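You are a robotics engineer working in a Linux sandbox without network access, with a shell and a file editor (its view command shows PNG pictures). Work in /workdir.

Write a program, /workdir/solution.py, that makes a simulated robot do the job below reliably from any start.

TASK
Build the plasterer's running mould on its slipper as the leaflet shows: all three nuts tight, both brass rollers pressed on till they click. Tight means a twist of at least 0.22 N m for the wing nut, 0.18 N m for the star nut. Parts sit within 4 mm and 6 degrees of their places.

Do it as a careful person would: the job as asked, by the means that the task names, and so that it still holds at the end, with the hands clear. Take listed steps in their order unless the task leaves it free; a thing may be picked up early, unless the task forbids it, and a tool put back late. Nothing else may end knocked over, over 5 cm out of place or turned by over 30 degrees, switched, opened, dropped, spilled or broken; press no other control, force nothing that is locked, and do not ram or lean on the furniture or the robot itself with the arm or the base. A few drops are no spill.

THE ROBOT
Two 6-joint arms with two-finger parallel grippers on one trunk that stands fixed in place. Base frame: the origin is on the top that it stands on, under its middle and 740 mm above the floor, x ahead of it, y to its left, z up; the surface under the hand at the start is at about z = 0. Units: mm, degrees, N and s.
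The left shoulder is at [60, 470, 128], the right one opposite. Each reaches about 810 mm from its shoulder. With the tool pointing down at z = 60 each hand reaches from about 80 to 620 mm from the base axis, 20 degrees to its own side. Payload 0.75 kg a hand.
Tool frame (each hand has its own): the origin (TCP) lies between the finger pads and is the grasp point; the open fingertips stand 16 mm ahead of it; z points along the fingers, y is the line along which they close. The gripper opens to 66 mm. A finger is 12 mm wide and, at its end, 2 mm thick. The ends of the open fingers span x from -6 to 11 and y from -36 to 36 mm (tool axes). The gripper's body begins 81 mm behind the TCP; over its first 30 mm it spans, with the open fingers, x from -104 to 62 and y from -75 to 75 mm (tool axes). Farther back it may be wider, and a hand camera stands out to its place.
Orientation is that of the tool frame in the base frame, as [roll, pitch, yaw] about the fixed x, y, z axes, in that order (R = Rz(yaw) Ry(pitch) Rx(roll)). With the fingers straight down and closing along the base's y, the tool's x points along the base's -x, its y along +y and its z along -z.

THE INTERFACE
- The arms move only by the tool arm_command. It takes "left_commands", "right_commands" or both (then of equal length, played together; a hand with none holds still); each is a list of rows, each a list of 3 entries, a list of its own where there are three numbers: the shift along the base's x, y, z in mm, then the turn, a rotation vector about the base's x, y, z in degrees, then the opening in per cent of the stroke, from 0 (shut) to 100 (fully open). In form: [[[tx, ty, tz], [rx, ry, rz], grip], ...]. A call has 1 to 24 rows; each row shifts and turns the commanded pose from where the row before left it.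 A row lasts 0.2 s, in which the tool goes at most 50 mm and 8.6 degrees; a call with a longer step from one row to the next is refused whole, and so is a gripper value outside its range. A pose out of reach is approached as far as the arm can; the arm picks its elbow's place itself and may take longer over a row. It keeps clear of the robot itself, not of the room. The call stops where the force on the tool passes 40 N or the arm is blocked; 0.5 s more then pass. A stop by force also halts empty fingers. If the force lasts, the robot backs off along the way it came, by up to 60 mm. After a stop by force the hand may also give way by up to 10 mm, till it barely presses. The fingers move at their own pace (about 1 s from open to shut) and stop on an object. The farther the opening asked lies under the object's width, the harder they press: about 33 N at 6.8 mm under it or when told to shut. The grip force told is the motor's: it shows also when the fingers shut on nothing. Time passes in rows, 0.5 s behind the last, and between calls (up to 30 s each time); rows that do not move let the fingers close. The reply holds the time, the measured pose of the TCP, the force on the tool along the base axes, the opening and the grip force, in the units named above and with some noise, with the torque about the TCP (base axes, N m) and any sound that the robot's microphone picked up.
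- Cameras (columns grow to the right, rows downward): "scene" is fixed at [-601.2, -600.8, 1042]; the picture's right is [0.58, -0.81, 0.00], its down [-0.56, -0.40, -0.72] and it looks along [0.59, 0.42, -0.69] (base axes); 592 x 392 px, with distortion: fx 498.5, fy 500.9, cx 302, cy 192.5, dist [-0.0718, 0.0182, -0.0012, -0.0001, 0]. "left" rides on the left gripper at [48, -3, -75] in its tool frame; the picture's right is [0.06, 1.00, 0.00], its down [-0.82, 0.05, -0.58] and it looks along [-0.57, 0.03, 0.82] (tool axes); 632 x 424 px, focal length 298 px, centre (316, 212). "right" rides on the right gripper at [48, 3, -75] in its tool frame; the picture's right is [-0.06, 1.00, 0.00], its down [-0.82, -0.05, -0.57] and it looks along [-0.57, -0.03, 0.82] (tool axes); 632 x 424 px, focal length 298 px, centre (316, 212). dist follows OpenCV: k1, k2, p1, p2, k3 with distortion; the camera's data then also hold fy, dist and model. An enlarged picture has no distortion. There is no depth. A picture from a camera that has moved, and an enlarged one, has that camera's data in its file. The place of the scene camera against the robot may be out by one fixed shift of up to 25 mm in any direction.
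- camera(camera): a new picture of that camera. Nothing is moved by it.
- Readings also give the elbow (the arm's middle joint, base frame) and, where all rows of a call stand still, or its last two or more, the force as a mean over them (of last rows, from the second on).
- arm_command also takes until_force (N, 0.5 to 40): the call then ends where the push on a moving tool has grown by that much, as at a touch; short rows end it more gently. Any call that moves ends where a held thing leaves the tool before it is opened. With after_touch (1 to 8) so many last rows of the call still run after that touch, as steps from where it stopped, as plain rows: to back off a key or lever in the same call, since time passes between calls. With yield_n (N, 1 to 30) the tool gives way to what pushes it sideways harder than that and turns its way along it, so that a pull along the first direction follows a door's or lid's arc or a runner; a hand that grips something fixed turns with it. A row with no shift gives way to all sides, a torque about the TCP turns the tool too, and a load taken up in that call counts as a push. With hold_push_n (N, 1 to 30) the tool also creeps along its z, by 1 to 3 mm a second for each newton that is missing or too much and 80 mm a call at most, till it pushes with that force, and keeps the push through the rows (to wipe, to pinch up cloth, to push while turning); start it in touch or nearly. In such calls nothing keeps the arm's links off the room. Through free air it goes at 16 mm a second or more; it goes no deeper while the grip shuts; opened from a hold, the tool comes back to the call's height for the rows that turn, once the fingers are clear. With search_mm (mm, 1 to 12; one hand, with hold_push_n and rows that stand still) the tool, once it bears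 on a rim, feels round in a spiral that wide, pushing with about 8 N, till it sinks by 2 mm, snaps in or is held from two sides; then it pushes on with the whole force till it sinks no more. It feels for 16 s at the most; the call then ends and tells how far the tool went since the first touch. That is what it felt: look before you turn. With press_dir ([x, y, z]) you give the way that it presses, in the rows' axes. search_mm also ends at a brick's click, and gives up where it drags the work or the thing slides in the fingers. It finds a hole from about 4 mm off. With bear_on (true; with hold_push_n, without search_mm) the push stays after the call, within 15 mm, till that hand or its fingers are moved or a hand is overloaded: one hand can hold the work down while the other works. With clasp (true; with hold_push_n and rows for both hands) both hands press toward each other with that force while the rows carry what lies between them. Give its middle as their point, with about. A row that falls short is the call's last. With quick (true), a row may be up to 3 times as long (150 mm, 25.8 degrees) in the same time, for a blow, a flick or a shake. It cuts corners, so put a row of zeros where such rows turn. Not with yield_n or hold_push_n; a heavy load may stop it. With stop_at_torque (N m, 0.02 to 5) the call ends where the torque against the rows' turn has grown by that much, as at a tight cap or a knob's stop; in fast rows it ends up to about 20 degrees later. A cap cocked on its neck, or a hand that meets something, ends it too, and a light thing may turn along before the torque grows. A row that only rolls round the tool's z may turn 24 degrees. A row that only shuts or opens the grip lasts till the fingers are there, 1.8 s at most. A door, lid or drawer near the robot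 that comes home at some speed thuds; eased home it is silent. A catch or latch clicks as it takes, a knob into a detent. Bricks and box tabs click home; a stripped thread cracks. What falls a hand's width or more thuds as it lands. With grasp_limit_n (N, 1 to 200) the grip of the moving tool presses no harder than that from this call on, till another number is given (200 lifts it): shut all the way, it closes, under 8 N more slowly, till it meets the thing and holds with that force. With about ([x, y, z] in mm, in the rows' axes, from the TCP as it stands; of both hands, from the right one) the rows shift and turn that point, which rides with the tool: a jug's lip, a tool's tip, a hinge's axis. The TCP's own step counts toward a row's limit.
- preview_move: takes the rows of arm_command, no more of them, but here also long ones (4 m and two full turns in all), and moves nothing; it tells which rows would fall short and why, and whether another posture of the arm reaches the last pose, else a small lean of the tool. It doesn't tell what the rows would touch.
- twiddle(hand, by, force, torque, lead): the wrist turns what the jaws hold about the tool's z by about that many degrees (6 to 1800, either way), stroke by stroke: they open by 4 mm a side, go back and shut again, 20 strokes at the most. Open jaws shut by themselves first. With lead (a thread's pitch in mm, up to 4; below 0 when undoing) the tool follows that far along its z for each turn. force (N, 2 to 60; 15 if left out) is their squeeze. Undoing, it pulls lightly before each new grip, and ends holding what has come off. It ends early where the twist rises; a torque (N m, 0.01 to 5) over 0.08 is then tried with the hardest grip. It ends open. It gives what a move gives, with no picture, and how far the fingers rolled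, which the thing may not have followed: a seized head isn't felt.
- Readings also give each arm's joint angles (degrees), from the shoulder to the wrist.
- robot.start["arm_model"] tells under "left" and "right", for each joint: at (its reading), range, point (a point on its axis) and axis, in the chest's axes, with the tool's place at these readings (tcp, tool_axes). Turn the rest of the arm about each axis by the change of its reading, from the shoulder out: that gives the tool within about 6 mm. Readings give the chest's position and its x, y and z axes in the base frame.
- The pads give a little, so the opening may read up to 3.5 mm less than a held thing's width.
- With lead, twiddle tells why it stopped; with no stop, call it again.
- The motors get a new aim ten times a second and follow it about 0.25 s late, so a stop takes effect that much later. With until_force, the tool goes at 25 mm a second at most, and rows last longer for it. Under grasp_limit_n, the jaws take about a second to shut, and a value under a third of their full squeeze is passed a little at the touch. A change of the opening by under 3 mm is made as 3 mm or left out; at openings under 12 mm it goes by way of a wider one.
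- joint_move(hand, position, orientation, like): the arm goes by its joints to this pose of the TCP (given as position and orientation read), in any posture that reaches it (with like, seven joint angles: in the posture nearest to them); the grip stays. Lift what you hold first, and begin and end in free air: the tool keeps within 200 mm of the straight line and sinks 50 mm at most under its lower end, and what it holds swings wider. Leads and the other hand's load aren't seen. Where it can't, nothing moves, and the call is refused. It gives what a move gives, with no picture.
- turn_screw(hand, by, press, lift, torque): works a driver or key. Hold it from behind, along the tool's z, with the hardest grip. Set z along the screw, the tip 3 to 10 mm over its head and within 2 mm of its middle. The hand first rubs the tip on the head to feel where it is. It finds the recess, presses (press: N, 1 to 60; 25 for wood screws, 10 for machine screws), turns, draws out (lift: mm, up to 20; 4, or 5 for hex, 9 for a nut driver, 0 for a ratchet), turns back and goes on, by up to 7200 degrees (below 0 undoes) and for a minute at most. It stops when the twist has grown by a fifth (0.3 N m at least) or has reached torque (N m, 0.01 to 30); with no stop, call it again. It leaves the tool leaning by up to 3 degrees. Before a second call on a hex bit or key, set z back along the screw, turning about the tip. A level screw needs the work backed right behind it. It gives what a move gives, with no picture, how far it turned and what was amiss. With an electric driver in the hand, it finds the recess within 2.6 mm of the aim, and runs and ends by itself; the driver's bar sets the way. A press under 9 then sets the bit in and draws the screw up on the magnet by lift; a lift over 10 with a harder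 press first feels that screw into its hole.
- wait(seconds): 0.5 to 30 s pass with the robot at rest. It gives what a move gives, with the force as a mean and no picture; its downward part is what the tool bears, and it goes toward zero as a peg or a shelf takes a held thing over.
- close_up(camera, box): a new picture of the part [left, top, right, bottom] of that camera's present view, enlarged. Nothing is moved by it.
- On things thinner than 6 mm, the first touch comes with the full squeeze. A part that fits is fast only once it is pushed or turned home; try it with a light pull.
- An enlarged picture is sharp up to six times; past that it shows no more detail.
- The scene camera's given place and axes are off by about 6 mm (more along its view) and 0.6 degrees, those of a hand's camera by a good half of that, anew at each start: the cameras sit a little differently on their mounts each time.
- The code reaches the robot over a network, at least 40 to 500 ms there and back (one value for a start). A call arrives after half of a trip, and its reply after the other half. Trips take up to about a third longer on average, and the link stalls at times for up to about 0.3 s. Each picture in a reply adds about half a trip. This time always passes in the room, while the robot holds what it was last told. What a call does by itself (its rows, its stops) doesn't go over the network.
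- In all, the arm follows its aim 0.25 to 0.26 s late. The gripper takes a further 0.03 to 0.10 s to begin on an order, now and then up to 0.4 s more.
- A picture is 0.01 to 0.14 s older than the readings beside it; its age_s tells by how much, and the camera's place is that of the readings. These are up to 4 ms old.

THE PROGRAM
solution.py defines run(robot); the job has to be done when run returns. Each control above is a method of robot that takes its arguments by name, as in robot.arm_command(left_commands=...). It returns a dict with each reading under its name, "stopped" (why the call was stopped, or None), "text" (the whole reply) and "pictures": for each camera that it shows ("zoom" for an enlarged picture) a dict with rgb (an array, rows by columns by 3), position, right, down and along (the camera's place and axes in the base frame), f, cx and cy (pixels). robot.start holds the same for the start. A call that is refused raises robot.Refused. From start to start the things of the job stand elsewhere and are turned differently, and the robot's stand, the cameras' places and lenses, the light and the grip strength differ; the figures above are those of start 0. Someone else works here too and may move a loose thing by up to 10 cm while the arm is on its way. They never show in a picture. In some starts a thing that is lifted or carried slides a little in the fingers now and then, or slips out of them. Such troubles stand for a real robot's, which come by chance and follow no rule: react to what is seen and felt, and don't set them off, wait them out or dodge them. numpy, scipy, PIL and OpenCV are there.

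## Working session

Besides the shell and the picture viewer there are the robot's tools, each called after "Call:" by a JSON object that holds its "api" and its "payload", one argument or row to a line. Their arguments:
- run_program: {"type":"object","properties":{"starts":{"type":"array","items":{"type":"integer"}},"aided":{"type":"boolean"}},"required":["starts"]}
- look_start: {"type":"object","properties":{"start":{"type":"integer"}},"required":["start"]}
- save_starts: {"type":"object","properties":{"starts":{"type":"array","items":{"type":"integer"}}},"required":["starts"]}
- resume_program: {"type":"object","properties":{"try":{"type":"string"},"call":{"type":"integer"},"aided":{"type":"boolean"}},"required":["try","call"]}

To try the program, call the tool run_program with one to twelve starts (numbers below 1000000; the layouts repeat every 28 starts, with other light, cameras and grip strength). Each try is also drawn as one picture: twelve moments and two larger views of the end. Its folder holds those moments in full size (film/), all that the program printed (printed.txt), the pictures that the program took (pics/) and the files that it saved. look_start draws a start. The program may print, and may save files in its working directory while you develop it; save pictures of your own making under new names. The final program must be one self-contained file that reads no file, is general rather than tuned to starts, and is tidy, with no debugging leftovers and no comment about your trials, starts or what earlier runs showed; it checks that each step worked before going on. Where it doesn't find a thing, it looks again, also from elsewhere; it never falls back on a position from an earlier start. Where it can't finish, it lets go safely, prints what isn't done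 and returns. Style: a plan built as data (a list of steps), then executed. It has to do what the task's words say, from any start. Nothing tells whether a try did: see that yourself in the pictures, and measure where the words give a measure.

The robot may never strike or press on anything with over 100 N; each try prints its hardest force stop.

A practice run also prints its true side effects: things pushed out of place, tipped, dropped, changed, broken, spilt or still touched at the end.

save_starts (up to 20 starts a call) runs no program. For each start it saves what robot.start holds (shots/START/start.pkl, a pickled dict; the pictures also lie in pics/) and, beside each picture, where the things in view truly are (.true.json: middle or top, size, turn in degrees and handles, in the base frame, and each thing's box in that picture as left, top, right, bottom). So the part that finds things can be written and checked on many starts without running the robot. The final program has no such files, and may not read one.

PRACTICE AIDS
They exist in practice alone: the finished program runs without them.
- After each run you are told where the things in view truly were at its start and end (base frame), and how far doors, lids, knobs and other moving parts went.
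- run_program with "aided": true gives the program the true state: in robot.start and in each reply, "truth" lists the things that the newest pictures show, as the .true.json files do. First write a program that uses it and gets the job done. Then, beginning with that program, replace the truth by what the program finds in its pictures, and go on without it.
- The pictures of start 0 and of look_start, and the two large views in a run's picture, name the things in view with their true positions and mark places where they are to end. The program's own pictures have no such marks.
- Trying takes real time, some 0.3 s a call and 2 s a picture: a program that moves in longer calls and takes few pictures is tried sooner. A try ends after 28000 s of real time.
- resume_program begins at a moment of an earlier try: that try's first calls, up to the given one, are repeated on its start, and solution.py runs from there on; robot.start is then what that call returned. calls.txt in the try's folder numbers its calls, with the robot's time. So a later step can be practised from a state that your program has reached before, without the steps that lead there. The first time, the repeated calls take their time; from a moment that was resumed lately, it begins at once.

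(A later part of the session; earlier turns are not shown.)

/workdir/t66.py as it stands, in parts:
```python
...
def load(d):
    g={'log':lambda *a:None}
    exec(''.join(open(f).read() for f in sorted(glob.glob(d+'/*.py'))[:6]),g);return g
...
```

```bash
cd /workdir; ls; cat mk.sh; cat src/e_arm.py
```

```text
__pycache__
a.log
an1.py
an2.pkl
an2.py
an3.pkl
an3.py
an4.py
batch.py
bound.pkl
col0.pkl
col1.pkl
d1.txt
d2.txt
dev.py
dev2.py
devhooks.py
dropidx.pkl
drops.py
dry.py
dry2.py
dry3.py
ed1.py
ed10.py
ed11.py
ed12.py
ed13.py
ed14.py
ed15.py
ed2.py
ed3.py
ed4.py
ed5.py
ed6.py
ed7.py
ed8.py
ed9.py
em.pkl
em0.py
em1.py
ev.sh
ev2.sh
exp1.py
exp10.py
exp2.py
exp3.py
exp4.py
exp5.py
exp6.py
exp7.py
exp8.py
exp9.py
fit.pkl
fr.py
held.py
ins.py
lay.py
lg.sh
lib0.py
lib1.py
m.png
m1.png
m2.png
m3.png
mk.sh
mont.py
o0.txt
o1.txt
o2.txt
off.py
old
ov.py
p1.txt
p2.txt
p4.txt
p9.txt
par.pkl
pics
plot.py
prep.py
probe1.py
prof.py
reg.py
runs
s.log
self.pkl
sf.py
sf2.log
sf2.py
shapefit.py
shots
solution.py
src
starD.pkl
start0
sv.py
t1.py
t10.py
t11.py
t12.py
t13.py
t14.py
t15.py
t16.py
t17.py
t18.py
t19.py
t2.py
t20.py
t21.py
t22.py
t23.py
t24.py
t25.py
t26.py
t27.py
t28.py
t29.py
t3.py
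t30.py
t31.py
t32.py
t33.py
t34.py
t35.py
t36.py
t37.py
t38.py
t39.py
t4.py
t40.py
t41.py
t42.py
t43.py
t44.py
t45.py
t46.py
t47.py
t48.py
t49.py
t5.py
t50.py
t51.py
t52.py
t6.py
t60.py
t61.py
t62.py
t63.py
t64.py
t65.py
t66.py
t67.py
t68.py
t7.py
t8.py
t9.py
v
w.log
wide.py
#!/bin/bash
# mk.sh [extra files]: build solution.py from the parts
cd /workdir; cat src/*.py "$@" > solution.py; python3 -m py_compile solution.py && python3 -m pyflakes solution.py 2>/dev/null | head


# ---------------------------------------------------------------- an arm

class Trouble(Exception):
    """A step didn't go as planned; the things named with it have to be found anew."""

    def __init__(self, text, *lost):
        super().__init__(text)
        self.lost = lost


OPEN = 66.1
PADS, FINGERTIPS = np.array([3.15, 0.0, 10.5]), np.array([3.15, 0.0, 15.5])
JOINT_ERROR = (1.0, 1.0, 1.0, 2.5, 2.5, 2.5)
BASE_ERROR = (4.0, 3.0, 1.5)
DRIFT = np.array([0.8, 0.8, 0.8, 0.2, 0.2, 0.2])
STIFFNESS = np.array([43.0, 265.0, 227.0, 10.4, 37.0, 10.4])
MOUNT_ERROR = (3.5, 3.5, 3.5, 0.35, 0.35, 0.35)
HAND_SKIN, LINK_SKIN = np.vstack([skin(HAND, 12)] + [solid.corners for solid in HAND[1:3]]), skin(LINK, 24)
FINGER_SKIN = np.vstack([skin(finger_shape(8)[0::4], 4.5), skin(finger_shape(8), 10)])


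def finger_skin(opening):
    return FINGER_SKIN + np.outer(np.sign(FINGER_SKIN[:, 1]), Y) * (opening - 8) / 2


def give(q):
    """How far each joint's aim lies off its reading by gravity, and how much more either way by friction."""
    forearm = np.sin(np.radians(q[1] + q[2]))
    sag = -np.array([0, 0.97 * np.sin(np.radians(q[1] + 31)) + 0.33 * forearm, 0.39 * forearm, 0, 0, 0])
    return sag, np.array([0.16, 0.11 + 0.64 * abs(sag[1]), 0.48, 0.13, 0.19, 0.14])


def reading(reply, side):
    axes = Rotation.from_euler("xyz", reply[side + "_orientation"], degrees=True).as_matrix()
    return pose(reply[side + "_position"], axes)


class Arm:
    """An arm: where it truly is for its readings, and how to get it somewhere in spite of its friction."""

    def __init__(self, cell, side):
        self.cell, self.side, self.belief = cell, side, cell.belief
        self.sign = 1 if side == "left" else -1
        self.shoulder = np.array([60.0, 470.0 * self.sign, 128.0])
        self.errors = np.zeros(15)
        self.slots = self.belief.enrol(self, np.r_[JOINT_ERROR, BASE_ERROR, DRIFT])
        start = cell.robot.start
        self.read = reading(start, side)
        self.q = inverse(self.shoulder, self.read)
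        self.aim = inverse(self.shoulder, pose(self.read[:3, 3] + 5 * Z, downward(0)))
        self.doubt = np.full(6, 0.05)
        self.opening = self.grip = OPEN
        self.load, self.clamp, self.short = None, 0.0, False
        self.fingers = Body(self.belief, "fingers", finger_shape(OPEN))
        self.fingers.put(self, self.pose, np.zeros(6))
        self.view = Picture(start["pictures"][side])
        self.mount = inv(self.read) @ self.view.told
        self.camera = Body(self.belief, "camera", [])
        self.camera.put(self, self.pose @ self.mount, MOUNT_ERROR)

    def chain(self, q):
        T, points, axes = forward(self.shoulder + self.errors[6:9], q + self.errors[:6])
        return T @ nudge(self.errors[9:]), points, axes

    @property
    def pose(self):
        return self.chain(self.q)[0]

    def joints(self, T):
        """The readings at which the tool truly has this pose."""
        return inverse(self.shoulder + self.errors[6:9], T @ inv(nudge(self.errors[9:]))) - self.errors[:6]

    def rows(self):
        T, points, axes = self.chain(self.q)
        rows = np.zeros((6, len(self.belief.cov)))
        rows[:, self.slots] = np.c_[np.radians(np.c_[np.cross(points, axes), axes].T), np.eye(6)[:, :3], twists(T)]
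        return rows

    def correct(self, step):
        self.errors += step

    def links(self, q):
        """The poses of the tool, the forearm and the upper arm."""
        T, points, axes = self.chain(q)
        poses = [T]
        for a, b in ((points[2], points[3]), (points[1], points[2])):
            poses.append(pose(a, np.c_[unit(b - a), axes[1], np.cross(unit(b - a), axes[1])]))
        return poses

    def spare(self, q, opening):
        """How far the hand stays outside the zone that the robot keeps clear round its own shoulder."""
        T = forward(self.shoulder, q)[0]
        if norm(T[:2, 3] - self.shoulder[:2]) > 330:
            return 100.0
        x, y, z = T[:3, :3] @ np.vstack([finger_skin(opening), HAND_SKIN]).T + (T[:3, 3] - np.r_[self.shoulder[:2], 47])[:, None]
        return float(np.sqrt((x ** 2 + y ** 2 + (1.33 * z.clip(0)) ** 2).min()) - 109)

    def pivot(self):
        """An upright frame between the pads, with its y the way they close."""
        return flat(*at(self.pose, PADS), heading_of(self.pose))

    def shapes(self):
        tool, forearm, upper = self.links(self.q)
        return [(self.fingers.solids, tool), (HAND, tool), (LINK, forearm), (LINK, upper)]

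    def note(self, read, opening=None):
        """Take a new reading. What was learnt of the error near the last pose fades with the way gone."""
        step = step_of(inv(self.read) @ read)
        keep = np.exp(-norm(step[:3]) / 500 - norm(step[3:]) / 150)
        drift = slice(self.slots.stop - 6, self.slots.stop)
        self.errors[9:] *= keep
        self.belief.cov[drift] *= keep
        self.belief.cov[:, drift] *= keep
        self.belief.cov[drift, drift] += np.diag(DRIFT ** 2 * (1 - keep ** 2))
        self.read, self.q = read, inverse(self.shoulder, read)
        if opening is not None and opening != self.opening:
            self.opening, self.fingers.solids = opening, finger_shape(opening)

    def snap(self, box=None):
        robot = self.cell.robot
        reply = robot.camera(camera=self.side) if box is None else robot.close_up(camera=self.side, box=box)
        picture = Picture(reply["pictures"][self.side if box is None else "zoom"])
        self.note(picture.told @ inv(self.mount))
        return picture

    def send(self, rows, **options):
        """Play (shift, turn) rows at the present grip; gives the last reply."""
        share = float(np.clip(100 * self.grip / OPEN, 0, 100))
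        rows = [[[float(v) for v in shift], [float(v) for v in spin], share] for shift, spin in rows]
        for done in range(0, len(rows), 24):
            reply = self.cell.call("arm_command", **{self.side + "_commands": rows[done:done + 24]}, **options)
            if reply["stopped"]:
                break
        self.short = "out of reach" in reply["text"]
        for arm in self.cell.arms if reply["stopped"] else [self] * self.short:
            arm.aim, arm.doubt = arm.q + give(arm.q)[0] * (not reply["stopped"]), np.full(6, 0.5)
        if self.load is not None and (self.opening < 0.6 * self.clamp - 1 or "left the tool" in str(reply["stopped"])):
            thing, self.load = self.load, None
            raise Trouble("the %s slipped out of the fingers" % thing.name, thing)
        if "force on the tool" in str(reply["stopped"]):
            raise Trouble("the %s hand met something" % self.side, *self.cell.at_hand(self))
        return reply

    def pause(self, rows=1, **options):
        return self.send([(np.zeros(3), np.zeros(3))] * rows, **options)

    def set_grip(self, width, **options):
        self.grip = width
        return self.pause(**options)

    def strain(self, force, point):
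        """The degrees by which each joint's aim has to lead for a force at a point of the tool's frame."""
        T, points, axes = self.chain(self.q)
        return np.degrees(np.cross(axes, at(T, point) - points) @ force / 1000 / STIFFNESS)

    def follow(self, path, pace=30.0, free=True, push=np.zeros(6), **options):
        """Go through joint readings, leading each joint by its sag, its friction and a push.
        A free move shows where the robot's aim really lies."""
        last, aims, way = self.q, [self.aim], np.zeros(6)
        for q in path:
            going = np.abs(q - last) > 0.05
            way = np.where(going, np.sign(q - last), way)
            last = np.where(going, q, last)
            sag, play = give(q)
            aims.append(q + sag + way * (play - 0.04) + push)
        poses = [forward(self.shoulder, aims[0])[0]]
        for a, b in zip(aims, aims[1:]):
            count = int(np.abs(b - a).max() > 0.005)
            new = []
            while count:
                new = [forward(self.shoulder, a + (b - a) * k / count)[0] for k in range(1, count + 1)]
                steps = np.array([step_of(inv(A) @ B) for A, B in zip(poses[-1:] + new, new)])
                excess = max(np.linalg.norm(steps[:, :3], axis=1).max() / pace, np.linalg.norm(steps[:, 3:], axis=1).max() / 8.3)
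                if excess <= 1:
                    break
                count = int(count * excess) + 1
            poses += new
        self.aim = aims[-1]
        before = poses[max(len(poses) - 2, 0)]
        easing = (0.55, 0.87) if norm(before[:3, 3] - poses[-1][:3, 3]) > 14 else ()
        poses = (poses[:-1] or poses) + [blend(before, poses[-1], share) for share in easing] + poses[-1:]
        reply = self.send([(B[:3, 3] - A[:3, 3], turn_of(B[:3, :3] @ A[:3, :3].T)) for A, B in zip(poses, poses[1:])], **options)
        self.doubt += 0.001 + 0.0003 * np.abs(aims[-1] - aims[0]).max()
        if free and not reply["stopped"] and not self.short:
            miss = self.q - path[-1]
            gain = self.doubt / (self.doubt + 0.035) * ((way != 0) | (np.abs(miss) > 0.15))
            self.aim = self.aim + gain * np.clip(miss, -2, 2)
            self.doubt = self.doubt * (1 - gain) + 0.1 * miss ** 2 * (np.abs(miss) > 0.5)
        return reply

    def bear(self, force, point=FINGERTIPS):
        """Push with a force from where the hand stands; with none, it stands easy."""
        lead = self.strain(np.array(force, float), point)
        lead += np.clip(4 * lead, -1, 1) * give(self.q)[1]
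        return self.follow([self.q], free=False, push=lead)

    def roll(self, by, rate=23.0, **options):
        """Turn the hand round its own axis by the last joint alone."""
        count, axis = int(abs(by) / rate) + 1, forward(self.shoulder, self.aim)[0][:3, 2]
        self.aim = self.aim + np.eye(6)[5] * by
        return self.send([(np.zeros(3), axis * by / count)] * count, **options)

    def straight(self, T, spacing=8.0):
        """Joint readings along the straight way to a pose."""
        start = self.pose
        step = step_of(inv(start) @ T)
        count = int(max(norm(step[:3]) / spacing, norm(step[3:]) / 6)) + 1
        return [np.clip(self.joints(blend(start, T, k / count)), JOINT_LOW, JOINT_HIGH) for k in range(1, count + 1)]

    def line(self, T, pace=12.0, **options):
        return self.follow(self.straight(T, 0.8 * pace), pace + 8, **options)

    def settle(self, T, within=0.8, point=(0, 0, 8), tries=8):
        """Ease a point of the tool's frame to where the pose has it; tells whether it got there."""
        for left in range(tries, -1, -1):
            miss = at(T, point) - at(self.pose, point)
            if norm(miss * (1, 1, 0.6)) < within and norm(turn_of(T[:3, :3] @ self.pose[:3, :3].T)) < 0.5 + within:
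                return True
            if left:
                self.line(T)
        return False
```

```bash
cd /workdir; cat exp10.py; python3 -c "
import pickle,re
d=pickle.load(open('runs/042_start18/trunk.pkl','rb'))
print(len(d))
for r in d[:4]: print(r)
"
```

```text
import re
def run(robot):
    robot=Counted(robot);t0=time.time()
    J=restore(robot,'/workdir/runs/038_start18/ck_0038.pkl');c=J.cell;a=c.left;out=[];r=np.random.default_rng(0)
    c.park(c.right);c.travel(a,pose((150,230,260),downward(190,-30)))
    d=turn(Z*-75)@X;n=turn(Z*-165)@X
    for op in (27,40):
        a.set_grip(op)
        for k in range(90 if op==27 else 40):
            lean=r.uniform(25,66)*(-1 if r.random()<.7 else 1);delta=r.uniform(-35,35);z=r.uniform(8,30) if k%3 else r.uniform(30,150)
            axes=downward(15+delta+180*(lean<0),lean);back=r.uniform(0,12)
            def T(s):
                w=a.shoulder*(1,1,0)+turn(Z*(back-75))@X*s;return pose(w+axes[:,2]*(1,1,0)*HAND_LENGTH+Z*z,axes)
            poses=[forward(a.shoulder,a.aim)[0],moved(T(260),Z*150),T(260),T(520)]
            rows=[[[float(v) for v in B[:3,3]-A[:3,3]],[float(v) for v in turn_of(B[:3,:3]@A[:3,:3].T)],100*op/OPEN] for A,B in zip(poses,poses[1:])]
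            try: text=robot.r.preview_move(left_commands=rows)['text']
            except robot.Refused as e: text='refused %s'%e
            out.append(dict(op=a.opening,lean=lean,delta=delta,z=z,A=poses[2],B=poses[3],text=text))
    pickle.dump(out,open('trunk.pkl','wb'));print(len(out),time.time()-t0);[print(o['text'][:200]) for o in out[:4]]
130
{'op': 26.9, 'lean': -51.115429180179625, 'delta': -32.13185332446637, 'z': 31.98331626342349, 'A': array([[ 5.99899662e-01, -2.94571648e-01, -7.43873604e-01,
         2.03380616e+01],
       [-1.84918372e-01, -9.55629397e-01,  2.29298172e-01,
         2.79691183e+02],
       [-7.78412224e-01,  0.00000000e+00, -6.27753462e-01,
         3.19833163e+01],
       [ 0.00000000e+00,  0.00000000e+00,  0.00000000e+00,
         1.00000000e+00]]), 'B': array([[  0.59989966,  -0.29457165,  -0.7438736 , 129.22768203],
       [ -0.18491837,  -0.9556294 ,   0.22929817,  43.59152027],
       [ -0.77841222,   0.        ,  -0.62775346,  31.98331626],
       [  0.        ,   0.        ,   0.        ,   1.        ]]), 'text': 'every row is in reach'}
{'op': 26.9, 'lean': -62.42297866838659, 'delta': 16.06475926887989, 'z': 19.959749812239302, 'A': array([[  0.39654779,   0.51600657,  -0.75926746,  23.25077381],
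       [  0.23888038,  -0.85658463,  -0.45738271, 145.41532326],
       [ -0.88638931,   0.        ,  -0.46294058,  19.95974981],
       [  0.        ,   0.        ,   0.        ,   1.        ]]), 'B': array([[  0.39654779,   0.51600657,  -0.75926746, 138.1272591 ],
       [  0.23888038,  -0.85658463,  -0.45738271, -87.83002638],
       [ -0.88638931,   0.        ,  -0.46294058,  19.95974981],
       [  0.        ,   0.        ,   0.        ,   1.        ]]), 'text': 'every row is in reach'}
{'op': 26.9, 'lean': -58.44999571898282, 'delta': 25.018299361129856, 'z': 8.738882656720216, 'A': array([[  0.40071957,   0.64303224,  -0.65263571,  34.40715005],
       [  0.3364618 ,  -0.76583911,  -0.54798168, 122.59779485],
       [ -0.85218383,   0.        ,  -0.5232425 ,   8.73888266],
       [  0.        ,   0.        ,   0.        ,   1.        ]]), 'B': array([[   0.40071957,    0.64303224,   -0.65263571,  139.14565093],
       [   0.3364618 ,   -0.76583911,   -0.54798168, -115.37246891],
       [  -0.85218383,    0.        ,   -0.5232425 ,    8.73888266],
       [   0.        ,    0.        ,    0.        ,    1.        ]]), 'text': 'every row is in reach'}
{'op': 26.9, 'lean': 32.20188044470492, 'delta': 2.902285417436417, 'z': 65.96542686448618, 'A': array([[-8.05205664e-01, -3.07394575e-01, -5.07101976e-01,
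         4.79649753e+01],
       [-2.60109812e-01,  9.51582143e-01, -1.63811813e-01,
         1.93079023e+02],
       [ 5.32904048e-01,  0.00000000e+00, -8.46175677e-01,
         6.59654269e+01],
       [ 0.00000000e+00,  0.00000000e+00,  0.00000000e+00,
         1.00000000e+00]]), 'B': array([[ -0.80520566,  -0.30739457,  -0.50710198, 137.19821528],
       [ -0.26010981,   0.95158214,  -0.16381181, -51.12873437],
       [  0.53290405,   0.        ,  -0.84617568,  65.96542686],
       [  0.        ,   0.        ,   0.        ,   1.        ]]), 'text': 'left hand would fall short: row 1, 2, 3 (row 1: joint 6 at its end (1 is at the shoulder); short by 72.0 mm and 109.0 degrees; another posture of the arm reaches the last pose)'}
```

```bash
cd /workdir; python3 -c "
import pickle,re,numpy as np
d=pickle.load(open('runs/042_start18/trunk.pkl','rb'))
for r in d: 
    t=r['text']
    if 'joint 6' in t: continue
    print('%.0f %5.0f %4.0f %4.0f'%(r['op'],r['lean'],r['delta'],r['z']),r['A'][:3,3].round(),r['B'][:3,3].round(),t[22:150] if 'short' in t else t[:30])
"
```

```text
27   -51  -32   32 [ 20. 280.  32.] [129.  44.  32.] every row is in reach
27   -62   16   20 [ 23. 145.  20.] [138. -88.  20.] every row is in reach
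27   -58   25    9 [ 34. 123.   9.] [ 139. -115.    9.] every row is in reach
27   -26   12   22 [ 81. 190.  22.] [180. -51.  22.] every row is in reach
27   -53  -26  117 [ -3. 257. 117.] [ 92.  15. 117.] every row is in reach
27   -38   27   29 [ 55. 142.  29.] [ 141. -103.   29.] every row is in reach
27   -48    7   15 [  9. 170.  15.] [ 96. -75.  15.] every row is in reach
27   -62    9   40 [  9. 164.  40.] [119. -72.  40.] every row is in reach
27   -57   26    9 [ 19. 113.   9.] [ 103. -133.    9.] hort: row 3 (row 3: the arm would meet the robot's body; short by 156.0 mm and 0.0 degrees; another posture of the arm reaches t
27   -31   21   13 [ 46. 159.  13.] [116. -91.  13.] every row is in reach
27   -42  -29  100 [ 14. 255. 100.] [ 97.   8. 100.] every row is in reach
27   -53   31   16 [ 23. 106.  16.] [  95. -143.   16.] hort: row 3 (row 3: the arm would meet the robot's body; short by 184.0 mm and 0.0 degrees; another posture of the arm reaches t
27   -42   35  144 [ 64. 124. 144.] [ 155. -120.  144.] every row is in reach
27   -56    2   25 [-10. 177.  25.] [ 79. -67.  25.] hort: row 3 (row 3: the arm would meet the robot's body; short by 144.0 mm and 0.0 degrees; another posture of the arm reaches t
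27    63  -34  134 [  9. 296. 134.] [126.  64. 134.] every row is in reach
27   -64   33   28 [ 49. 100.  28.] [ 159. -136.   28.] every row is in reach
27   -45   21   28 [ 28. 140.  28.] [ 109. -107.   28.] every row is in reach
27   -47   30   35 [ 62. 128.  35.] [ 167. -110.   35.] every row is in reach
27   -50   15    8 [ 34. 155.   8.] [140. -82.   8.] every row is in reach
27    46  -30   27 [ -8. 258.  27.] [63.  8. 27.] hort: row 3 (row 3: the arm would meet the robot's body; short by 60.0 mm and 0.0 degrees; no clear posture reaches the last pos
27   -39   33   97 [ 56. 130.  97.] [ 137. -117.   97.] every row is in reach
27    35  -19   11 [ 28. 232.  11.] [111. -15.  11.] every row is in reach
27   -49   22   20 [ 21. 133.  20.] [ 104. -113.   20.] hort: row 3 (row 3: the arm would meet the robot's body; short by 137.0 mm and 0.0 degrees; another posture of the arm reaches t
27   -48   24   11 [ 34. 132.  11.] [ 123. -113.   11.] every row is in reach
27   -62   23   17 [ 30. 126.  17.] [ 139. -109.   17.] every row is in reach
27   -25  -29  108 [ 59. 245. 108.] [140.  -2. 108.] every row is in reach
27    54  -26   27 [-28. 251.  27.] [43.  1. 27.] hort: row 3 (row 3: the arm would meet the robot's body; short by 83.0 mm and 0.0 degrees; no clear posture reaches the last pos
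27   -41   -1   29 [ 41. 201.  29.] [148. -36.  29.] every row is in reach
27   -38   25  136 [ 61. 148. 136.] [155. -94. 136.] every row is in reach
27    39  -13   12 [ 46. 231.  12.] [158.  -4.  12.] every row is in reach
27   -58   32   28 [ 50. 108.  28.] [ 156. -130.   28.] every row is in reach
27   -60  -25  110 [ -7. 262. 110.] [ 97.  24. 110.] every row is in reach
27   -32   29   20 [ 81. 156.  20.] [178. -85.  20.] every row is in reach
27   -33    2   10 [ 73. 207.  10.] [190. -25.  10.] every row is in reach
27   -48   19  147 [ 34. 145. 147.] [132. -96. 147.] every row is in reach
27   -38   12   12 [ 47. 173.  12.] [144. -68.  12.] every row is in reach
27    50  -30   19 [ 18. 272.  19.] [124.  34.  19.] every row is in reach
27   -32  -31  117 [ 29. 249. 117.] [101.  -1. 117.] every row is in reach
27   -63  -30   10 [  0. 281.  10.] [112.  46.  10.] every row is in reach
27   -51  -24  111 [-10. 247. 111.] [ 74.   1. 111.] every row is in reach
27   -54    1   25 [-24. 177.  25.] [ 48. -73.  25.] hort: row 3 (row 3: the arm would meet the robot's body; short by 158.0 mm and 0.0 degrees; another posture of the arm reaches t
27   -49   22   19 [ 57. 149.  19.] [174. -83.  19.] every row is in reach
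27   -50   29    9 [ 60. 129.   9.] [ 170. -107.    9.] every row is in reach
27   -41   35   25 [ 68. 128.  25.] [ 161. -115.   25.] every row is in reach
27    42  -29  115 [ 37. 266. 115.] [145.  29. 115.] every row is in reach
27   -58   21   13 [  9. 126.  13.] [  95. -119.   13.] hort: row 3 (row 3: the arm would meet the robot's body; short by 152.0 mm and 0.0 degrees; another posture of the arm reaches t
27   -42  -27   17 [ -4. 247.  17.] [64. -4. 17.] hort: row 3 (row 3: the arm would meet the robot's body; short by 76.0 mm and 0.0 degrees; another posture of the arm reaches th
27    56  -25  114 [  7. 263. 114.] [117.  28. 114.] every row is in reach
27   -54   19   98 [ -2. 131.  98.] [  70. -119.   98.] hort: row 3 (row 3: the arm would meet the robot's body; short by 177.0 mm and 0.0 degrees; another posture of the arm reaches t
27   -41   -2   17 [ 22. 196.  17.] [111. -49.  17.] every row is in reach
27   -49   30   23 [ 63. 127.  23.] [ 173. -109.   23.] every row is in reach
27   -62  -32  115 [-11. 281. 115.] [ 85.  39. 115.] every row is in reach
27   -59   22   30 [  9. 122.  30.] [  94. -124.   30.] hort: row 3 (row 3: the arm would meet the robot's body; short by 202.0 mm and 0.0 degrees; another posture of the arm reaches t
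27   -32   18   18 [ 69. 172.  18.] [166. -69.  18.] every row is in reach
27    30  -15   53 [ 71. 236.  53.] [182.   1.  53.] every row is in reach
27   -48   28   10 [ 54. 130.  10.] [ 157. -109.   10.] every row is in reach
27   -38   12   16 [ 34. 167.  16.] [119. -79.  16.] every row is in reach
27   -64    1   33 [-36. 172.  33.] [ 39. -76.  33.] hort: row 3 (row 3: the arm would meet the robot's body; short by 163.0 mm and 0.0 degrees; another posture of the arm reaches t
27   -28    5   77 [ 90. 206.  77.] [207. -26.  77.] every row is in reach
27   -63    6   23 [-31. 156.  23.] [ 43. -93.  23.] hort: row 3 (row 3: the arm would meet the robot's body; short by 179.0 mm and 0.0 degrees; another posture of the arm reaches t
27   -59   -2   61 [-35. 180.  61.] [ 36. -70.  61.] hort: row 3 (row 3: the arm would meet the robot's body; short by 149.0 mm and 0.0 degrees; another posture of the arm reaches t
27   -26  -22   29 [ 47. 230.  29.] [120. -19.  29.] every row is in reach
27   -44  -19   24 [ 23. 239.  24.] [124.  -1.  24.] every row is in reach
27   -55  -10   92 [-13. 213.  92.] [ 76. -32.  92.] every row is in reach
27   -27   31   12 [109. 170.  12.] [220. -65.  12.] every row is in reach
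27   -59   -2   26 [ -4. 194.  26.] [ 98. -46.  26.] every row is in reach
27    32  -29   17 [ 44. 251.  17.] [132.   6.  17.] every row is in reach
27    33  -28    8 [ 37. 249.   8.] [122.   3.   8.] every row is in reach
27   -66   23   51 [ 15. 117.  51.] [ 112. -124.   51.] hort: row 3 (row 3: the arm would meet the robot's body; short by 207.0 mm and 0.0 degrees; another posture of the arm reaches t
27   -47   19   50 [ 37. 147.  50.] [134. -94.  50.] every row is in reach
27   -47   18   10 [ 37. 150.  10.] [137. -90.  10.] every row is in reach
27   -42   14   21 [ 48. 168.  21.] [153. -70.  21.] every row is in reach
27   -46  -15   57 [ 19. 231.  57.] [122.  -8.  57.] every row is in reach
27   -54   33   23 [ 47. 108.  23.] [ 142. -134.   23.] every row is in reach
27   -59   -2   14 [-32. 182.  14.] [ 44. -67.  14.] hort: row 3 (row 3: the arm would meet the robot's body; short by 155.0 mm and 0.0 degrees; another posture of the arm reaches t
40   -62  -21   22 [ -7. 252.  22.] [101.  15.  22.] every row is in reach
40   -50  -27   91 [ 20. 265.  91.] [129.  29.  91.] every row is in reach
40   -34    4   12 [ 25. 184.  12.] [ 96. -66.  12.] every row is in reach
40   -40    2   73 [ 38. 193.  73.] [138. -47.  73.] every row is in reach
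40   -53   -8   22 [  0. 209.  22.] [ 98. -31.  22.] every row is in reach
40   -39    3   21 [ 40. 190.  21.] [138. -50.  21.] every row is in reach
40   -41   34   81 [ 85. 136.  81.] [195. -99.  81.] every row is in reach
40   -45   33   28 [ 82. 133.  28.] [ 198. -100.   28.] every row is in reach
40   -50   23  108 [ 21. 128. 108.] [ 101. -119.  108.] every row is in reach
40   -63   19   19 [-11. 121.  19.] [  66. -127.   19.] hort: row 3 (row 3: the arm would meet the robot's body; short by 214.0 mm and 0.0 degrees; another posture of the arm reaches t
40   -37  -25    8 [ 31. 247.   8.] [121.   3.   8.] every row is in reach
40   -56  -12  116 [-13. 219. 116.] [ 79. -24. 116.] every row is in reach
40   -33    1   12 [ 62. 203.  12.] [169. -34.  12.] every row is in reach
40   -61    1  101 [ -3. 185. 101.] [101. -53. 101.] every row is in reach
40   -31   16   21 [ 85. 183.  21.] [198. -51.  21.] every row is in reach
40   -43  -14   13 [ 24. 227.  13.] [125. -13.  13.] every row is in reach
40    36  -16  111 [ 40. 231. 111.] [136. -11. 111.] every row is in reach
40    51  -23   11 [-19. 242.  11.] [54. -7. 11.] hort: row 3 (row 3: the arm would meet the robot's body; short by 101.0 mm and 0.0 degrees; another posture of the arm reaches t
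40   -28  -23   26 [ 35. 233.  26.] [104. -18.  26.] every row is in reach
40   -40  -20   73 [ 10. 233.  73.] [ 89. -15.  73.] every row is in reach
40   -52  -29   21 [ 12. 271.  21.] [117.  33.  21.] every row is in reach
40   -58  -26   40 [-22. 256.  40.] [63. 10. 40.] hort: row 3 (row 3: the arm would meet the robot's body; short by 65.0 mm and 0.0 degrees; no clear posture reaches the last pos
40   -63   28   18 [ 35. 112.  18.] [ 141. -125.   18.] every row is in reach
40    45  -13   28 [  0. 218.  28.] [ 81. -29.  28.] hort: row 3 (row 3: the arm would meet the robot's body; short by 99.0 mm and 0.0 degrees; another posture of the arm reaches th
40   -49   12    8 [  2. 154.   8.] [ 79. -95.   8.] hort: row 3 (row 3: the arm would meet the robot's body; short by 118.0 mm and 0.0 degrees; another posture of the arm reaches t
40   -42  -27   17 [ 28. 257.  17.] [127.  17.  17.] every row is in reach
40    40  -19   47 [ 36. 241.  47.] [142.   4.  47.] every row is in reach
40   -52  -25   23 [ 10. 261.  23.] [116.  24.  23.] every row is in reach
40   -32  -10   28 [ 61. 224.  28.] [167. -14.  28.] every row is in reach
40    36  -33   52 [ 28. 260.  52.] [108.  12.  52.] every row is in reach
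40   -55   -2   13 [  6. 197.  13.] [112. -40.  13.] every row is in reach
40   -30   21   18 [ 92. 176.  18.] [204. -58.  18.] every row is in reach
40    50  -22   68 [ -4. 243.  68.] [83. -2. 68.] every row is in reach
```

```bash
cd /workdir; cat src/f_cell.py; cat src/a_geom.py
```

```text
# ---------------------------------------------------------------- the work cell

SHAPES = {"slipper": slipper_shape(), "stock": stock_shape(), "template": template_shape(), "brace": brace_shape(),
          "washer": washer_shape(), "wing nut": wing_shape(), "star nut": star_shape(), "roller": roller_shape(),
          "tray": tray_shape(), "socket": socket_shape(), "hanger": hanger_shape(), "leaflet": leaflet_shape()}
SKINS = {kind: skin(solids, 30 if kind == "leaflet" else 7) for kind, solids in SHAPES.items()}
PAIRED = ("brace", "washer", "wing nut", "roller")
LOOSE = PAIRED + ("star nut",)
SIZE_ERROR = 0.4
NUDGED, SHOVED = (3, 3, 0.3, 0.3, 0.3, 4), (6, 6, 0.3, 0.3, 0.3, 5)
EXTENTS = {kind: np.median(np.ptp(points, axis=0)) for kind, points in SKINS.items()}
BOUNDS_AHEAD, BOUNDS_ASIDE, ELBOW_ASIDE = 616.0, 646.0, 621.0
TRUNK = (trunk_shape(), np.eye(4))


class Cell:
    """The robot among the things: looking at them, and moving between them without touching any."""

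    def __init__(self, robot):
        self.robot, self.belief, self.rng = robot, Belief(), np.random.default_rng(0)
        self.left, self.right = self.arms = Arm(self, "left"), Arm(self, "right")
        self.things = [Body(self.belief, kind, solids) for kind, solids in SHAPES.items()
                       for _ in range(2 if kind in PAIRED else 1)]
        for arm in self.arms:
            self.fit(arm.view, arm, arm.fingers)

    def all(self, kind):
        return [thing for thing in self.things if thing.name == kind]

    def one(self, kind):
        return self.all(kind)[0]

    def other(self, arm):
        return self.right if arm is self.left else self.left

    def call(self, control, **arguments):
        reply = getattr(self.robot, control)(**arguments)
        for arm in self.arms:
            arm.note(reading(reply, arm.side), reply[arm.side + "_opening"])
        return reply

    def around(self, arm, *skip):
        """The shapes of all that is in an arm's way."""
        return ([thing.shape for thing in self.things if thing.known and thing not in skip]
                + self.other(arm).shapes() + [TRUNK])

    def landmarks(self, thing):
        """The larger things near a thing, which show where a camera is."""
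        return [body for body in self.things if body.name in ("slipper", "tray", "stock", "brace")
                and body is not thing and body.known and not isinstance(body.parent, Arm)
                and norm(body.pose[:3, 3] - thing.pose[:3, 3]) < 200]

    def at_hand(self, arm):
        """The loose parts that a hand may have touched."""
        return [thing for thing in self.things if thing.name in LOOSE and thing.known
                and thing.parent is None and norm((thing.pose - arm.pose)[:3, 3]) < 150]

    # ---- looking

    def backdrop(self, arm, thing):
        """All else that an arm's camera sees besides a thing."""
        return self.around(arm, thing) + ([] if thing is arm.fingers else [arm.fingers.shape])

    def measure(self, picture, arm, thing, slack=0.0, hint=0.0, more=()):
        """Match a thing, and more solids with it, in a picture.
        A slack is covariance that widens the search, a hint is information that narrows it."""
        sight = at(inv(thing.pose), arm.camera.pose[:3, 3]) * SIZE_ERROR / EXTENTS.get(thing.name, 400)
        spread = self.belief.spread(thing, arm.camera) + slack
        spread[:3, :3] += np.outer(sight, sight)
        narrowed = np.linalg.inv(np.linalg.inv(spread) + hint)
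        body = thing.solids + list(more), thing.pose
        return match(picture, arm.camera.pose, body, self.backdrop(arm, thing), narrowed, self.rng), spread

    def fit(self, picture, arm, thing, slack=None):
        """Learn a thing's pose from a picture. True if it is seen, False if it is missed, None if it is out of sight.
        With a slack it is also looked for that much farther off. A load shows the same each time, so it is learnt only twice."""
        found, spread = self.measure(picture, arm, thing)
        if found is None or found.count < 15:
            return None
        surprise = found.step @ np.linalg.solve(spread, found.step)
        least = 0.53 if thing.name == "star nut" else 0.6
        good = found.quality >= least and surprise < min(6 + found.count / 8, 20)
        if thing.name == "slipper" and found.quality < 0.5 and found.count > 60 and thing is not arm.load:
            slack, least = SHOVED, 0.7
        if slack is not None and (not good or found.quality < 0.8):
            frame = arm.pivot() if thing is arm.load else pose(thing.pose[:3, 3])
            wider, wide = self.measure(picture, arm, thing, thing.doubt(slack, frame))
            if (wider is not None and wider.count >= 15 and wider.quality >= least
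                    and wider.quality * wider.count > (1.15 if good else 0.9) * found.quality * found.count):
                thing.loosen(slack, frame)
                found, spread, good = wider, wide, True
        if good and (thing is not arm.load or thing.looks < 2):
            self.belief.learn(thing, arm.camera, spread, found)
            thing.looks += 1
        return good

    def frame(self, arm, points):
        """The box of a hand camera's view round some points; None where enlarging would gain little."""
        p = at(inv(arm.camera.pose), points)
        size = arm.view.size.astype(float)
        pixels = arm.view.project(arm.camera.pose, points)[0]
        share = max((np.ptp(pixels, axis=0) / size).max() * 1.25, arm.view.f / np.median(p[:, 2]) / 5.5, 1 / 6)
        if share > 0.8 or p[:, 2].min() < 20:
            return None
        middle = np.clip((pixels.min(0) + pixels.max(0)) / 2, size * share / 2, size * (1 - share / 2))
        return [int(v) for v in np.r_[middle - size * share / 2, middle + size * share / 2]]

    def look(self, arm, things, points=None, slacks={}):
        """Take a picture, enlarged round the points if given, and fit the things in it: the sure and plain ones first."""
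        picture = arm.snap(None if points is None else self.frame(arm, points))

        def rank(thing):
            return thing in slacks, -len(Outline(picture, arm.camera.pose, thing.shape, self.backdrop(arm, thing), 12).points)

        things = sorted((thing for thing in things if thing.known), key=rank)
        return {thing: self.fit(picture, arm, thing, slacks.get(thing)) for thing in things}

    # ---- keeping clear

    def room(self, arm, path, obstacles, opening=None, load=None, within=25.0, floor=0.0):
        """The least gaps that an arm keeps along joint readings: of fingers and load, of the rest, and to its shoulder."""
        opening = arm.opening if opening is None else opening
        tips = np.vstack([finger_skin(opening)] + ([] if load is None else [load]))
        poses = [arm.links(q) for q in path]
        groups = (np.vstack([at(p[0], tips) for p in poses]),
                  np.vstack([at(p[0], HAND_SKIN) for p in poses] + [at(p[1], LINK_SKIN) for p in poses]))
        fingers, rest = (min(gaps(points, obstacles, within).min(), points[:, 2].min() - floor) for points in groups)
        swing, lift = np.radians(np.array(path)[:, :2].T)
        elbow = arm.shoulder[1] + UPPER_ARM[2] * np.sin(lift) * np.sin(swing)
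        walls = min(BOUNDS_AHEAD - groups[1][:, 0].max(), BOUNDS_ASIDE - np.abs(groups[1][:, 1]).max(), ELBOW_ASIDE - np.abs(elbow).max())
        return np.array([fingers, min(rest, walls), 9 + min(arm.spare(q, opening) for q in path)])

    def sweep(self, arm, a, b):
        count = int(np.abs((b - a) * (9, 9, 6, 5, 5, 2)).sum() / 14) + 2
        return np.linspace(a, b, count)

    def raised(self, arm, q):
        """Ways of getting higher from a posture: straight up, or by the shoulder alone."""
        T, ways = arm.chain(q)[0], [(0.0, q)]
        for rise in (25, 50, 80, 115, 155, 200, 260):
            up = arm.joints(moved(T, Z * rise))
            if joint_room(up) > -0.1 and np.abs(up - q).max() < 75:
                ways.append((rise, up))
            swung = q - np.eye(6)[1] * np.degrees(rise / max(norm(T[:2, 3] - arm.shoulder[:2]), 200))
            if joint_room(swung) > -0.1:
                ways.append((1.3 * rise + 10, swung))
        return ways

    def route(self, arm, goal):
        """Joint readings that lead to the goal clear of everything, as low as can be; None if there are none."""
        obstacles = self.around(arm, arm.load)
        load = None if arm.load is None else at(arm.load.local, SKINS[arm.load.name])
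        start = np.clip(arm.q, JOINT_LOW, JOINT_HIGH)
        wanted = np.array([14.0, 16.0, 20.0])
        ends = [np.minimum(self.room(arm, [q], obstacles, load=load) - 1.5, wanted) for q in (start, goal)]
        known = {}

        def clear(a, b, least):
            key = (a.tobytes(), b.tobytes(), least.tobytes())
            if key not in known:
                steps = self.sweep(arm, a, b)
                known[key] = all((self.room(arm, steps[k::4], obstacles, load=load, within=16) >= least).all()
                                 for k in (2, 0, 1, 3) if len(steps) > k)
            return known[key]

        pairs = sorted(((ra + rb, a, b) for ra, a in self.raised(arm, start) for rb, b in self.raised(arm, goal)),
                       key=lambda pair: pair[0])
        for margin in (wanted, 0.4 * wanted):
            for rise, a, b in pairs:
                least = np.minimum(margin, np.minimum(ends[0] if a is start else margin, ends[1] if b is goal else margin))
                if norm((b - a) * (9, 9, 6, 5, 5, 2)) > 90:
                    least = np.maximum(least, 0.6 * margin)
                if clear(start, a, np.minimum(ends[0], margin)) and clear(b, goal, np.minimum(ends[1], margin)) and clear(a, b, least):
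                    return [a, b, goal]
        for _ in range(150):
            _, a, b = pairs[self.rng.integers(len(pairs))]
            via = np.clip((a + b) / 2 + self.rng.normal(size=6) * (15, 15, 20, 25, 25, 25) - (0, 12, 0, 0, 0, 0), JOINT_LOW, JOINT_HIGH)
            least = np.minimum(0.5 * wanted, np.minimum(*ends))
            if all(clear(p, q, least) for p, q in ((start, a), (b, goal), (a, via), (via, b))):
                return [a, via, b, goal]
        return None

    def travel(self, arm, T):
        goal = np.clip(arm.joints(T), JOINT_LOW, JOINT_HIGH)
        path = self.route(arm, goal)
        if path is None and not self.parked(self.other(arm)):
            self.park(self.other(arm))
            path = self.route(arm, goal)
        if path is None:
            raise Trouble("the %s arm has no clear way" % arm.side)
        reply = arm.follow(path)
        if reply["stopped"] or norm(arm.pose[:3, 3] - T[:3, 3]) > 25:
            raise Trouble("the %s arm was held up on its way" % arm.side, *self.at_hand(arm))

    def home(self, arm):
        return pose((330, 400 * arm.sign, 300), downward(-30 * arm.sign))

    def parked(self, arm):
        return norm(arm.pose[:3, 3] - self.home(arm)[:3, 3]) < 40

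    def park(self, arm):
        if not self.parked(arm):
            path = self.route(arm, arm.joints(self.home(arm)))
            if path is None:
                raise Trouble("the %s arm can't get out of the way" % arm.side)
            arm.follow(path)

    def reaches(self, arm, T, margin=1.5):
        """Whether the robot itself finds a pose clear of its own body, with a margin to spare."""
        q = arm.joints(T)
        if arm.spare(q, arm.opening) > 16.5 + margin:
            return True
        sag, play = give(q)
        aim = q + sag + play * np.sign(q - arm.joints(moved(T, Z * 5)))
        poses = [forward(arm.shoulder, a)[0] for a in np.linspace(arm.aim, aim, 5)]
        poses[-1] = moved(poses[-1], unit((arm.shoulder - poses[-1][:3, 3]) * (1, 1, 0)) * margin)
        rows = [[[float(v) for v in B[:3, 3] - A[:3, 3]], [float(v) for v in turn_of(B[:3, :3] @ A[:3, :3].T)], 100.0]
                for A, B in zip(poses, poses[1:])]
        return "4" not in self.robot.preview_move(**{arm.side + "_commands": rows})["text"].split("(")[0]

    def viewpoints(self, arm, points, distance, slopes=(25, 40, 55, 70, 85), liking=lambda ray: 0.0):
        """Tool poses from which a hand's camera sees some points, the best first."""
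        points = np.atleast_2d(points)
        middle, obstacles, rated = points.mean(0), self.around(arm, arm.load), []
        for heading in range(0, 360, 15):
            for slope in slopes:
                ray = turn(Z * heading) @ turn(Y * slope) @ X
                for far in (distance, 1.3 * distance):
                    for axes, cost in ((downward(heading, slope - 55), 0.0), (downward(heading + 180, 125 - slope), 0.3)):
                        T = pose(middle - far * ray - axes @ arm.camera.local[:3, 3], axes)
                        q = arm.joints(T)
                        if joint_room(q) > 1 and q[2] > 30 and T[2, 3] > 35:
                            cost += far / distance + np.abs(q - arm.q).max() / 300 + abs(q[3]) / 150 - liking(ray)
                            rated.append((cost, len(rated), T, q))
        best = []
        for cost, _, T, q in sorted(rated)[:90]:
            eye = at(T, arm.camera.local[:3, 3])
            depth = cast(obstacles + [(arm.fingers.solids, T)], eye, unit(points - eye))[0]
            hidden = (depth < np.linalg.norm(points - eye, axis=1) - 14).mean()
            if hidden < 0.7 and self.room(arm, [q], obstacles).min() >= 20:
                best.append((cost + 4 * hidden, len(best), T))
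            if len(best) >= 12:
                break
        return [T for _, _, T in sorted(best)]

    def go_and_see(self, arm, points, distance, **wishes):
        for T in self.viewpoints(arm, points, distance, **wishes)[:4]:
            if self.route(arm, arm.joints(T)) is not None and self.reaches(arm, T):
                self.travel(arm, T)
                arm.pause(2)
                return True
        return False
from collections import namedtuple
from itertools import groupby, product
from operator import itemgetter

import cv2
import numpy as np
from scipy.linalg import block_diag
from scipy.spatial.transform import Rotation

X, Y, Z = np.eye(3)
first = itemgetter(0)


# ---------------------------------------------------------------- geometry

def turn(vector):
    """Rotation matrix of a rotation vector in degrees."""
    return cv2.Rodrigues(np.radians(np.array(vector, float)))[0]


def turn_of(matrix):
    """Rotation vector in degrees of a rotation matrix."""
    return Rotation.from_matrix(matrix).as_rotvec(degrees=True)


def pose(place=(0, 0, 0), axes=None):
    T = np.eye(4)
    T[:3, 3] = place
    if axes is not None:
        T[:3, :3] = axes
    return T


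def flat(x, y, z=0.0, heading=0.0):
    """An upright pose."""
    return pose((x, y, z), turn(Z * heading))


def inv(T):
    return pose(-T[:3, :3].T @ T[:3, 3], T[:3, :3].T)


def at(T, points):
    return np.asarray(points, float) @ T[:3, :3].T + T[:3, 3]


def moved(T, shift):
    return pose(T[:3, 3] + shift, T[:3, :3])


def nudge(step):
    """The pose of six numbers: a shift in mm and a turn in degrees."""
    return pose(step[:3], turn(step[3:]))


def step_of(T):
    return np.r_[T[:3, 3], turn_of(T[:3, :3])]


def blend(A, B, share):
    return pose(A[:3, 3] + share * (B[:3, 3] - A[:3, 3]),
                turn(share * turn_of(B[:3, :3] @ A[:3, :3].T)) @ A[:3, :3])


def norm(v):
    return float(np.linalg.norm(v))


def unit(v):
    return v / np.maximum(np.linalg.norm(v, axis=-1, keepdims=True), 1e-9)


def wrap(angle, period=360.0):
    return (angle + period / 2) % period - period / 2


def bearing(v):
    return float(np.degrees(np.arctan2(v[1], v[0])))


def heading_of(T):
    return bearing(T[:3, 1]) - 90


def tilt_of(T):
    return float(np.degrees(np.arccos(np.clip(T[2, 2], -1, 1))))


def downward(heading, lean=0.0, roll=0.0):
    """Tool axes with the fingers down and the camera looking along the heading.
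    A positive lean swings the fingertips back, towards the camera's side."""
    return turn(Z * heading) @ turn(X * roll) @ turn(Y * (lean + 180))


def twists(T):
    """Base-frame twists (about the origin, in radians) of the six small steps of a frame."""
    R = T[:3, :3]
    G = np.zeros((6, 6))
    G[:3, :3] = R
    G[3:, 3:] = np.radians(R)
    G[:3, 3:] = np.cross(T[:3, 3], G[3:, 3:].T).T
    return G


# ---------------------------------------------------------------- the arms' kinematics

UPPER_ARM = np.array([60.0, 0.0, 300.0])
FOREARM, HAND_LENGTH = 300.0, 199.7
JOINT_LOW = np.array([-76.4, -98.0, 20.0, -170.0, 8.0, -171.0])
JOINT_HIGH = np.array([76.4, 66.0, 174.0, 170.0, 123.0, 171.0])


def forward(shoulder, q):
    """The tool's pose, and each joint's point and axis."""
    R1 = turn(Z * q[0])
    elbow = shoulder + R1 @ turn(Y * q[1]) @ UPPER_ARM
    R3 = R1 @ turn(Y * (q[1] + q[2] - 90))
    wrist = elbow + R3[:, 0] * FOREARM
    R5 = R3 @ turn(X * q[3]) @ turn(Y * q[4])
    T = pose(wrist + R5[:, 0] * HAND_LENGTH, R5 @ turn(X * q[5]) @ turn(Y * 90))
    points = np.array([shoulder, shoulder, elbow, wrist, wrist, wrist])
    axes = np.array([Z, R1[:, 1], R1[:, 1], R3[:, 0], R5[:, 1], R5[:, 0]])
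    return T, points, axes


def inverse(shoulder, T):
    """The joint angles of a tool pose; out of reach, the arm is stretched towards it."""
    w = T[:3, 3] - T[:3, 2] * HAND_LENGTH - shoulder
    swing, far, upper = bearing(w), norm(w), norm(UPPER_ARM)
    inner = np.degrees(np.arccos(np.clip((upper ** 2 + far ** 2 - FOREARM ** 2) / (2 * upper * far), -1, 1)))
    bend = np.degrees(np.arccos(np.clip((far ** 2 - upper ** 2 - FOREARM ** 2) / (2 * upper * FOREARM), -1, 1)))
    crank = bearing(UPPER_ARM[[2, 0]])
    lift, elbow = bearing((w[2], norm(w[:2]))) - inner - crank, bend + crank
    M = (turn(Z * swing) @ turn(Y * (lift + elbow - 90))).T @ T[:3, :3] @ turn(Y * -90)
    pitch = np.degrees(np.arccos(np.clip(M[0, 0], -1, 1)))
    return np.array([swing, lift, elbow, bearing((-M[2, 0], M[1, 0])), pitch, bearing((M[0, 2], M[0, 1]))])


def joint_room(q):
    """Degrees left to the nearest joint limit."""
    return float(min((q - JOINT_LOW).min(), (JOINT_HIGH - q).min()))
```

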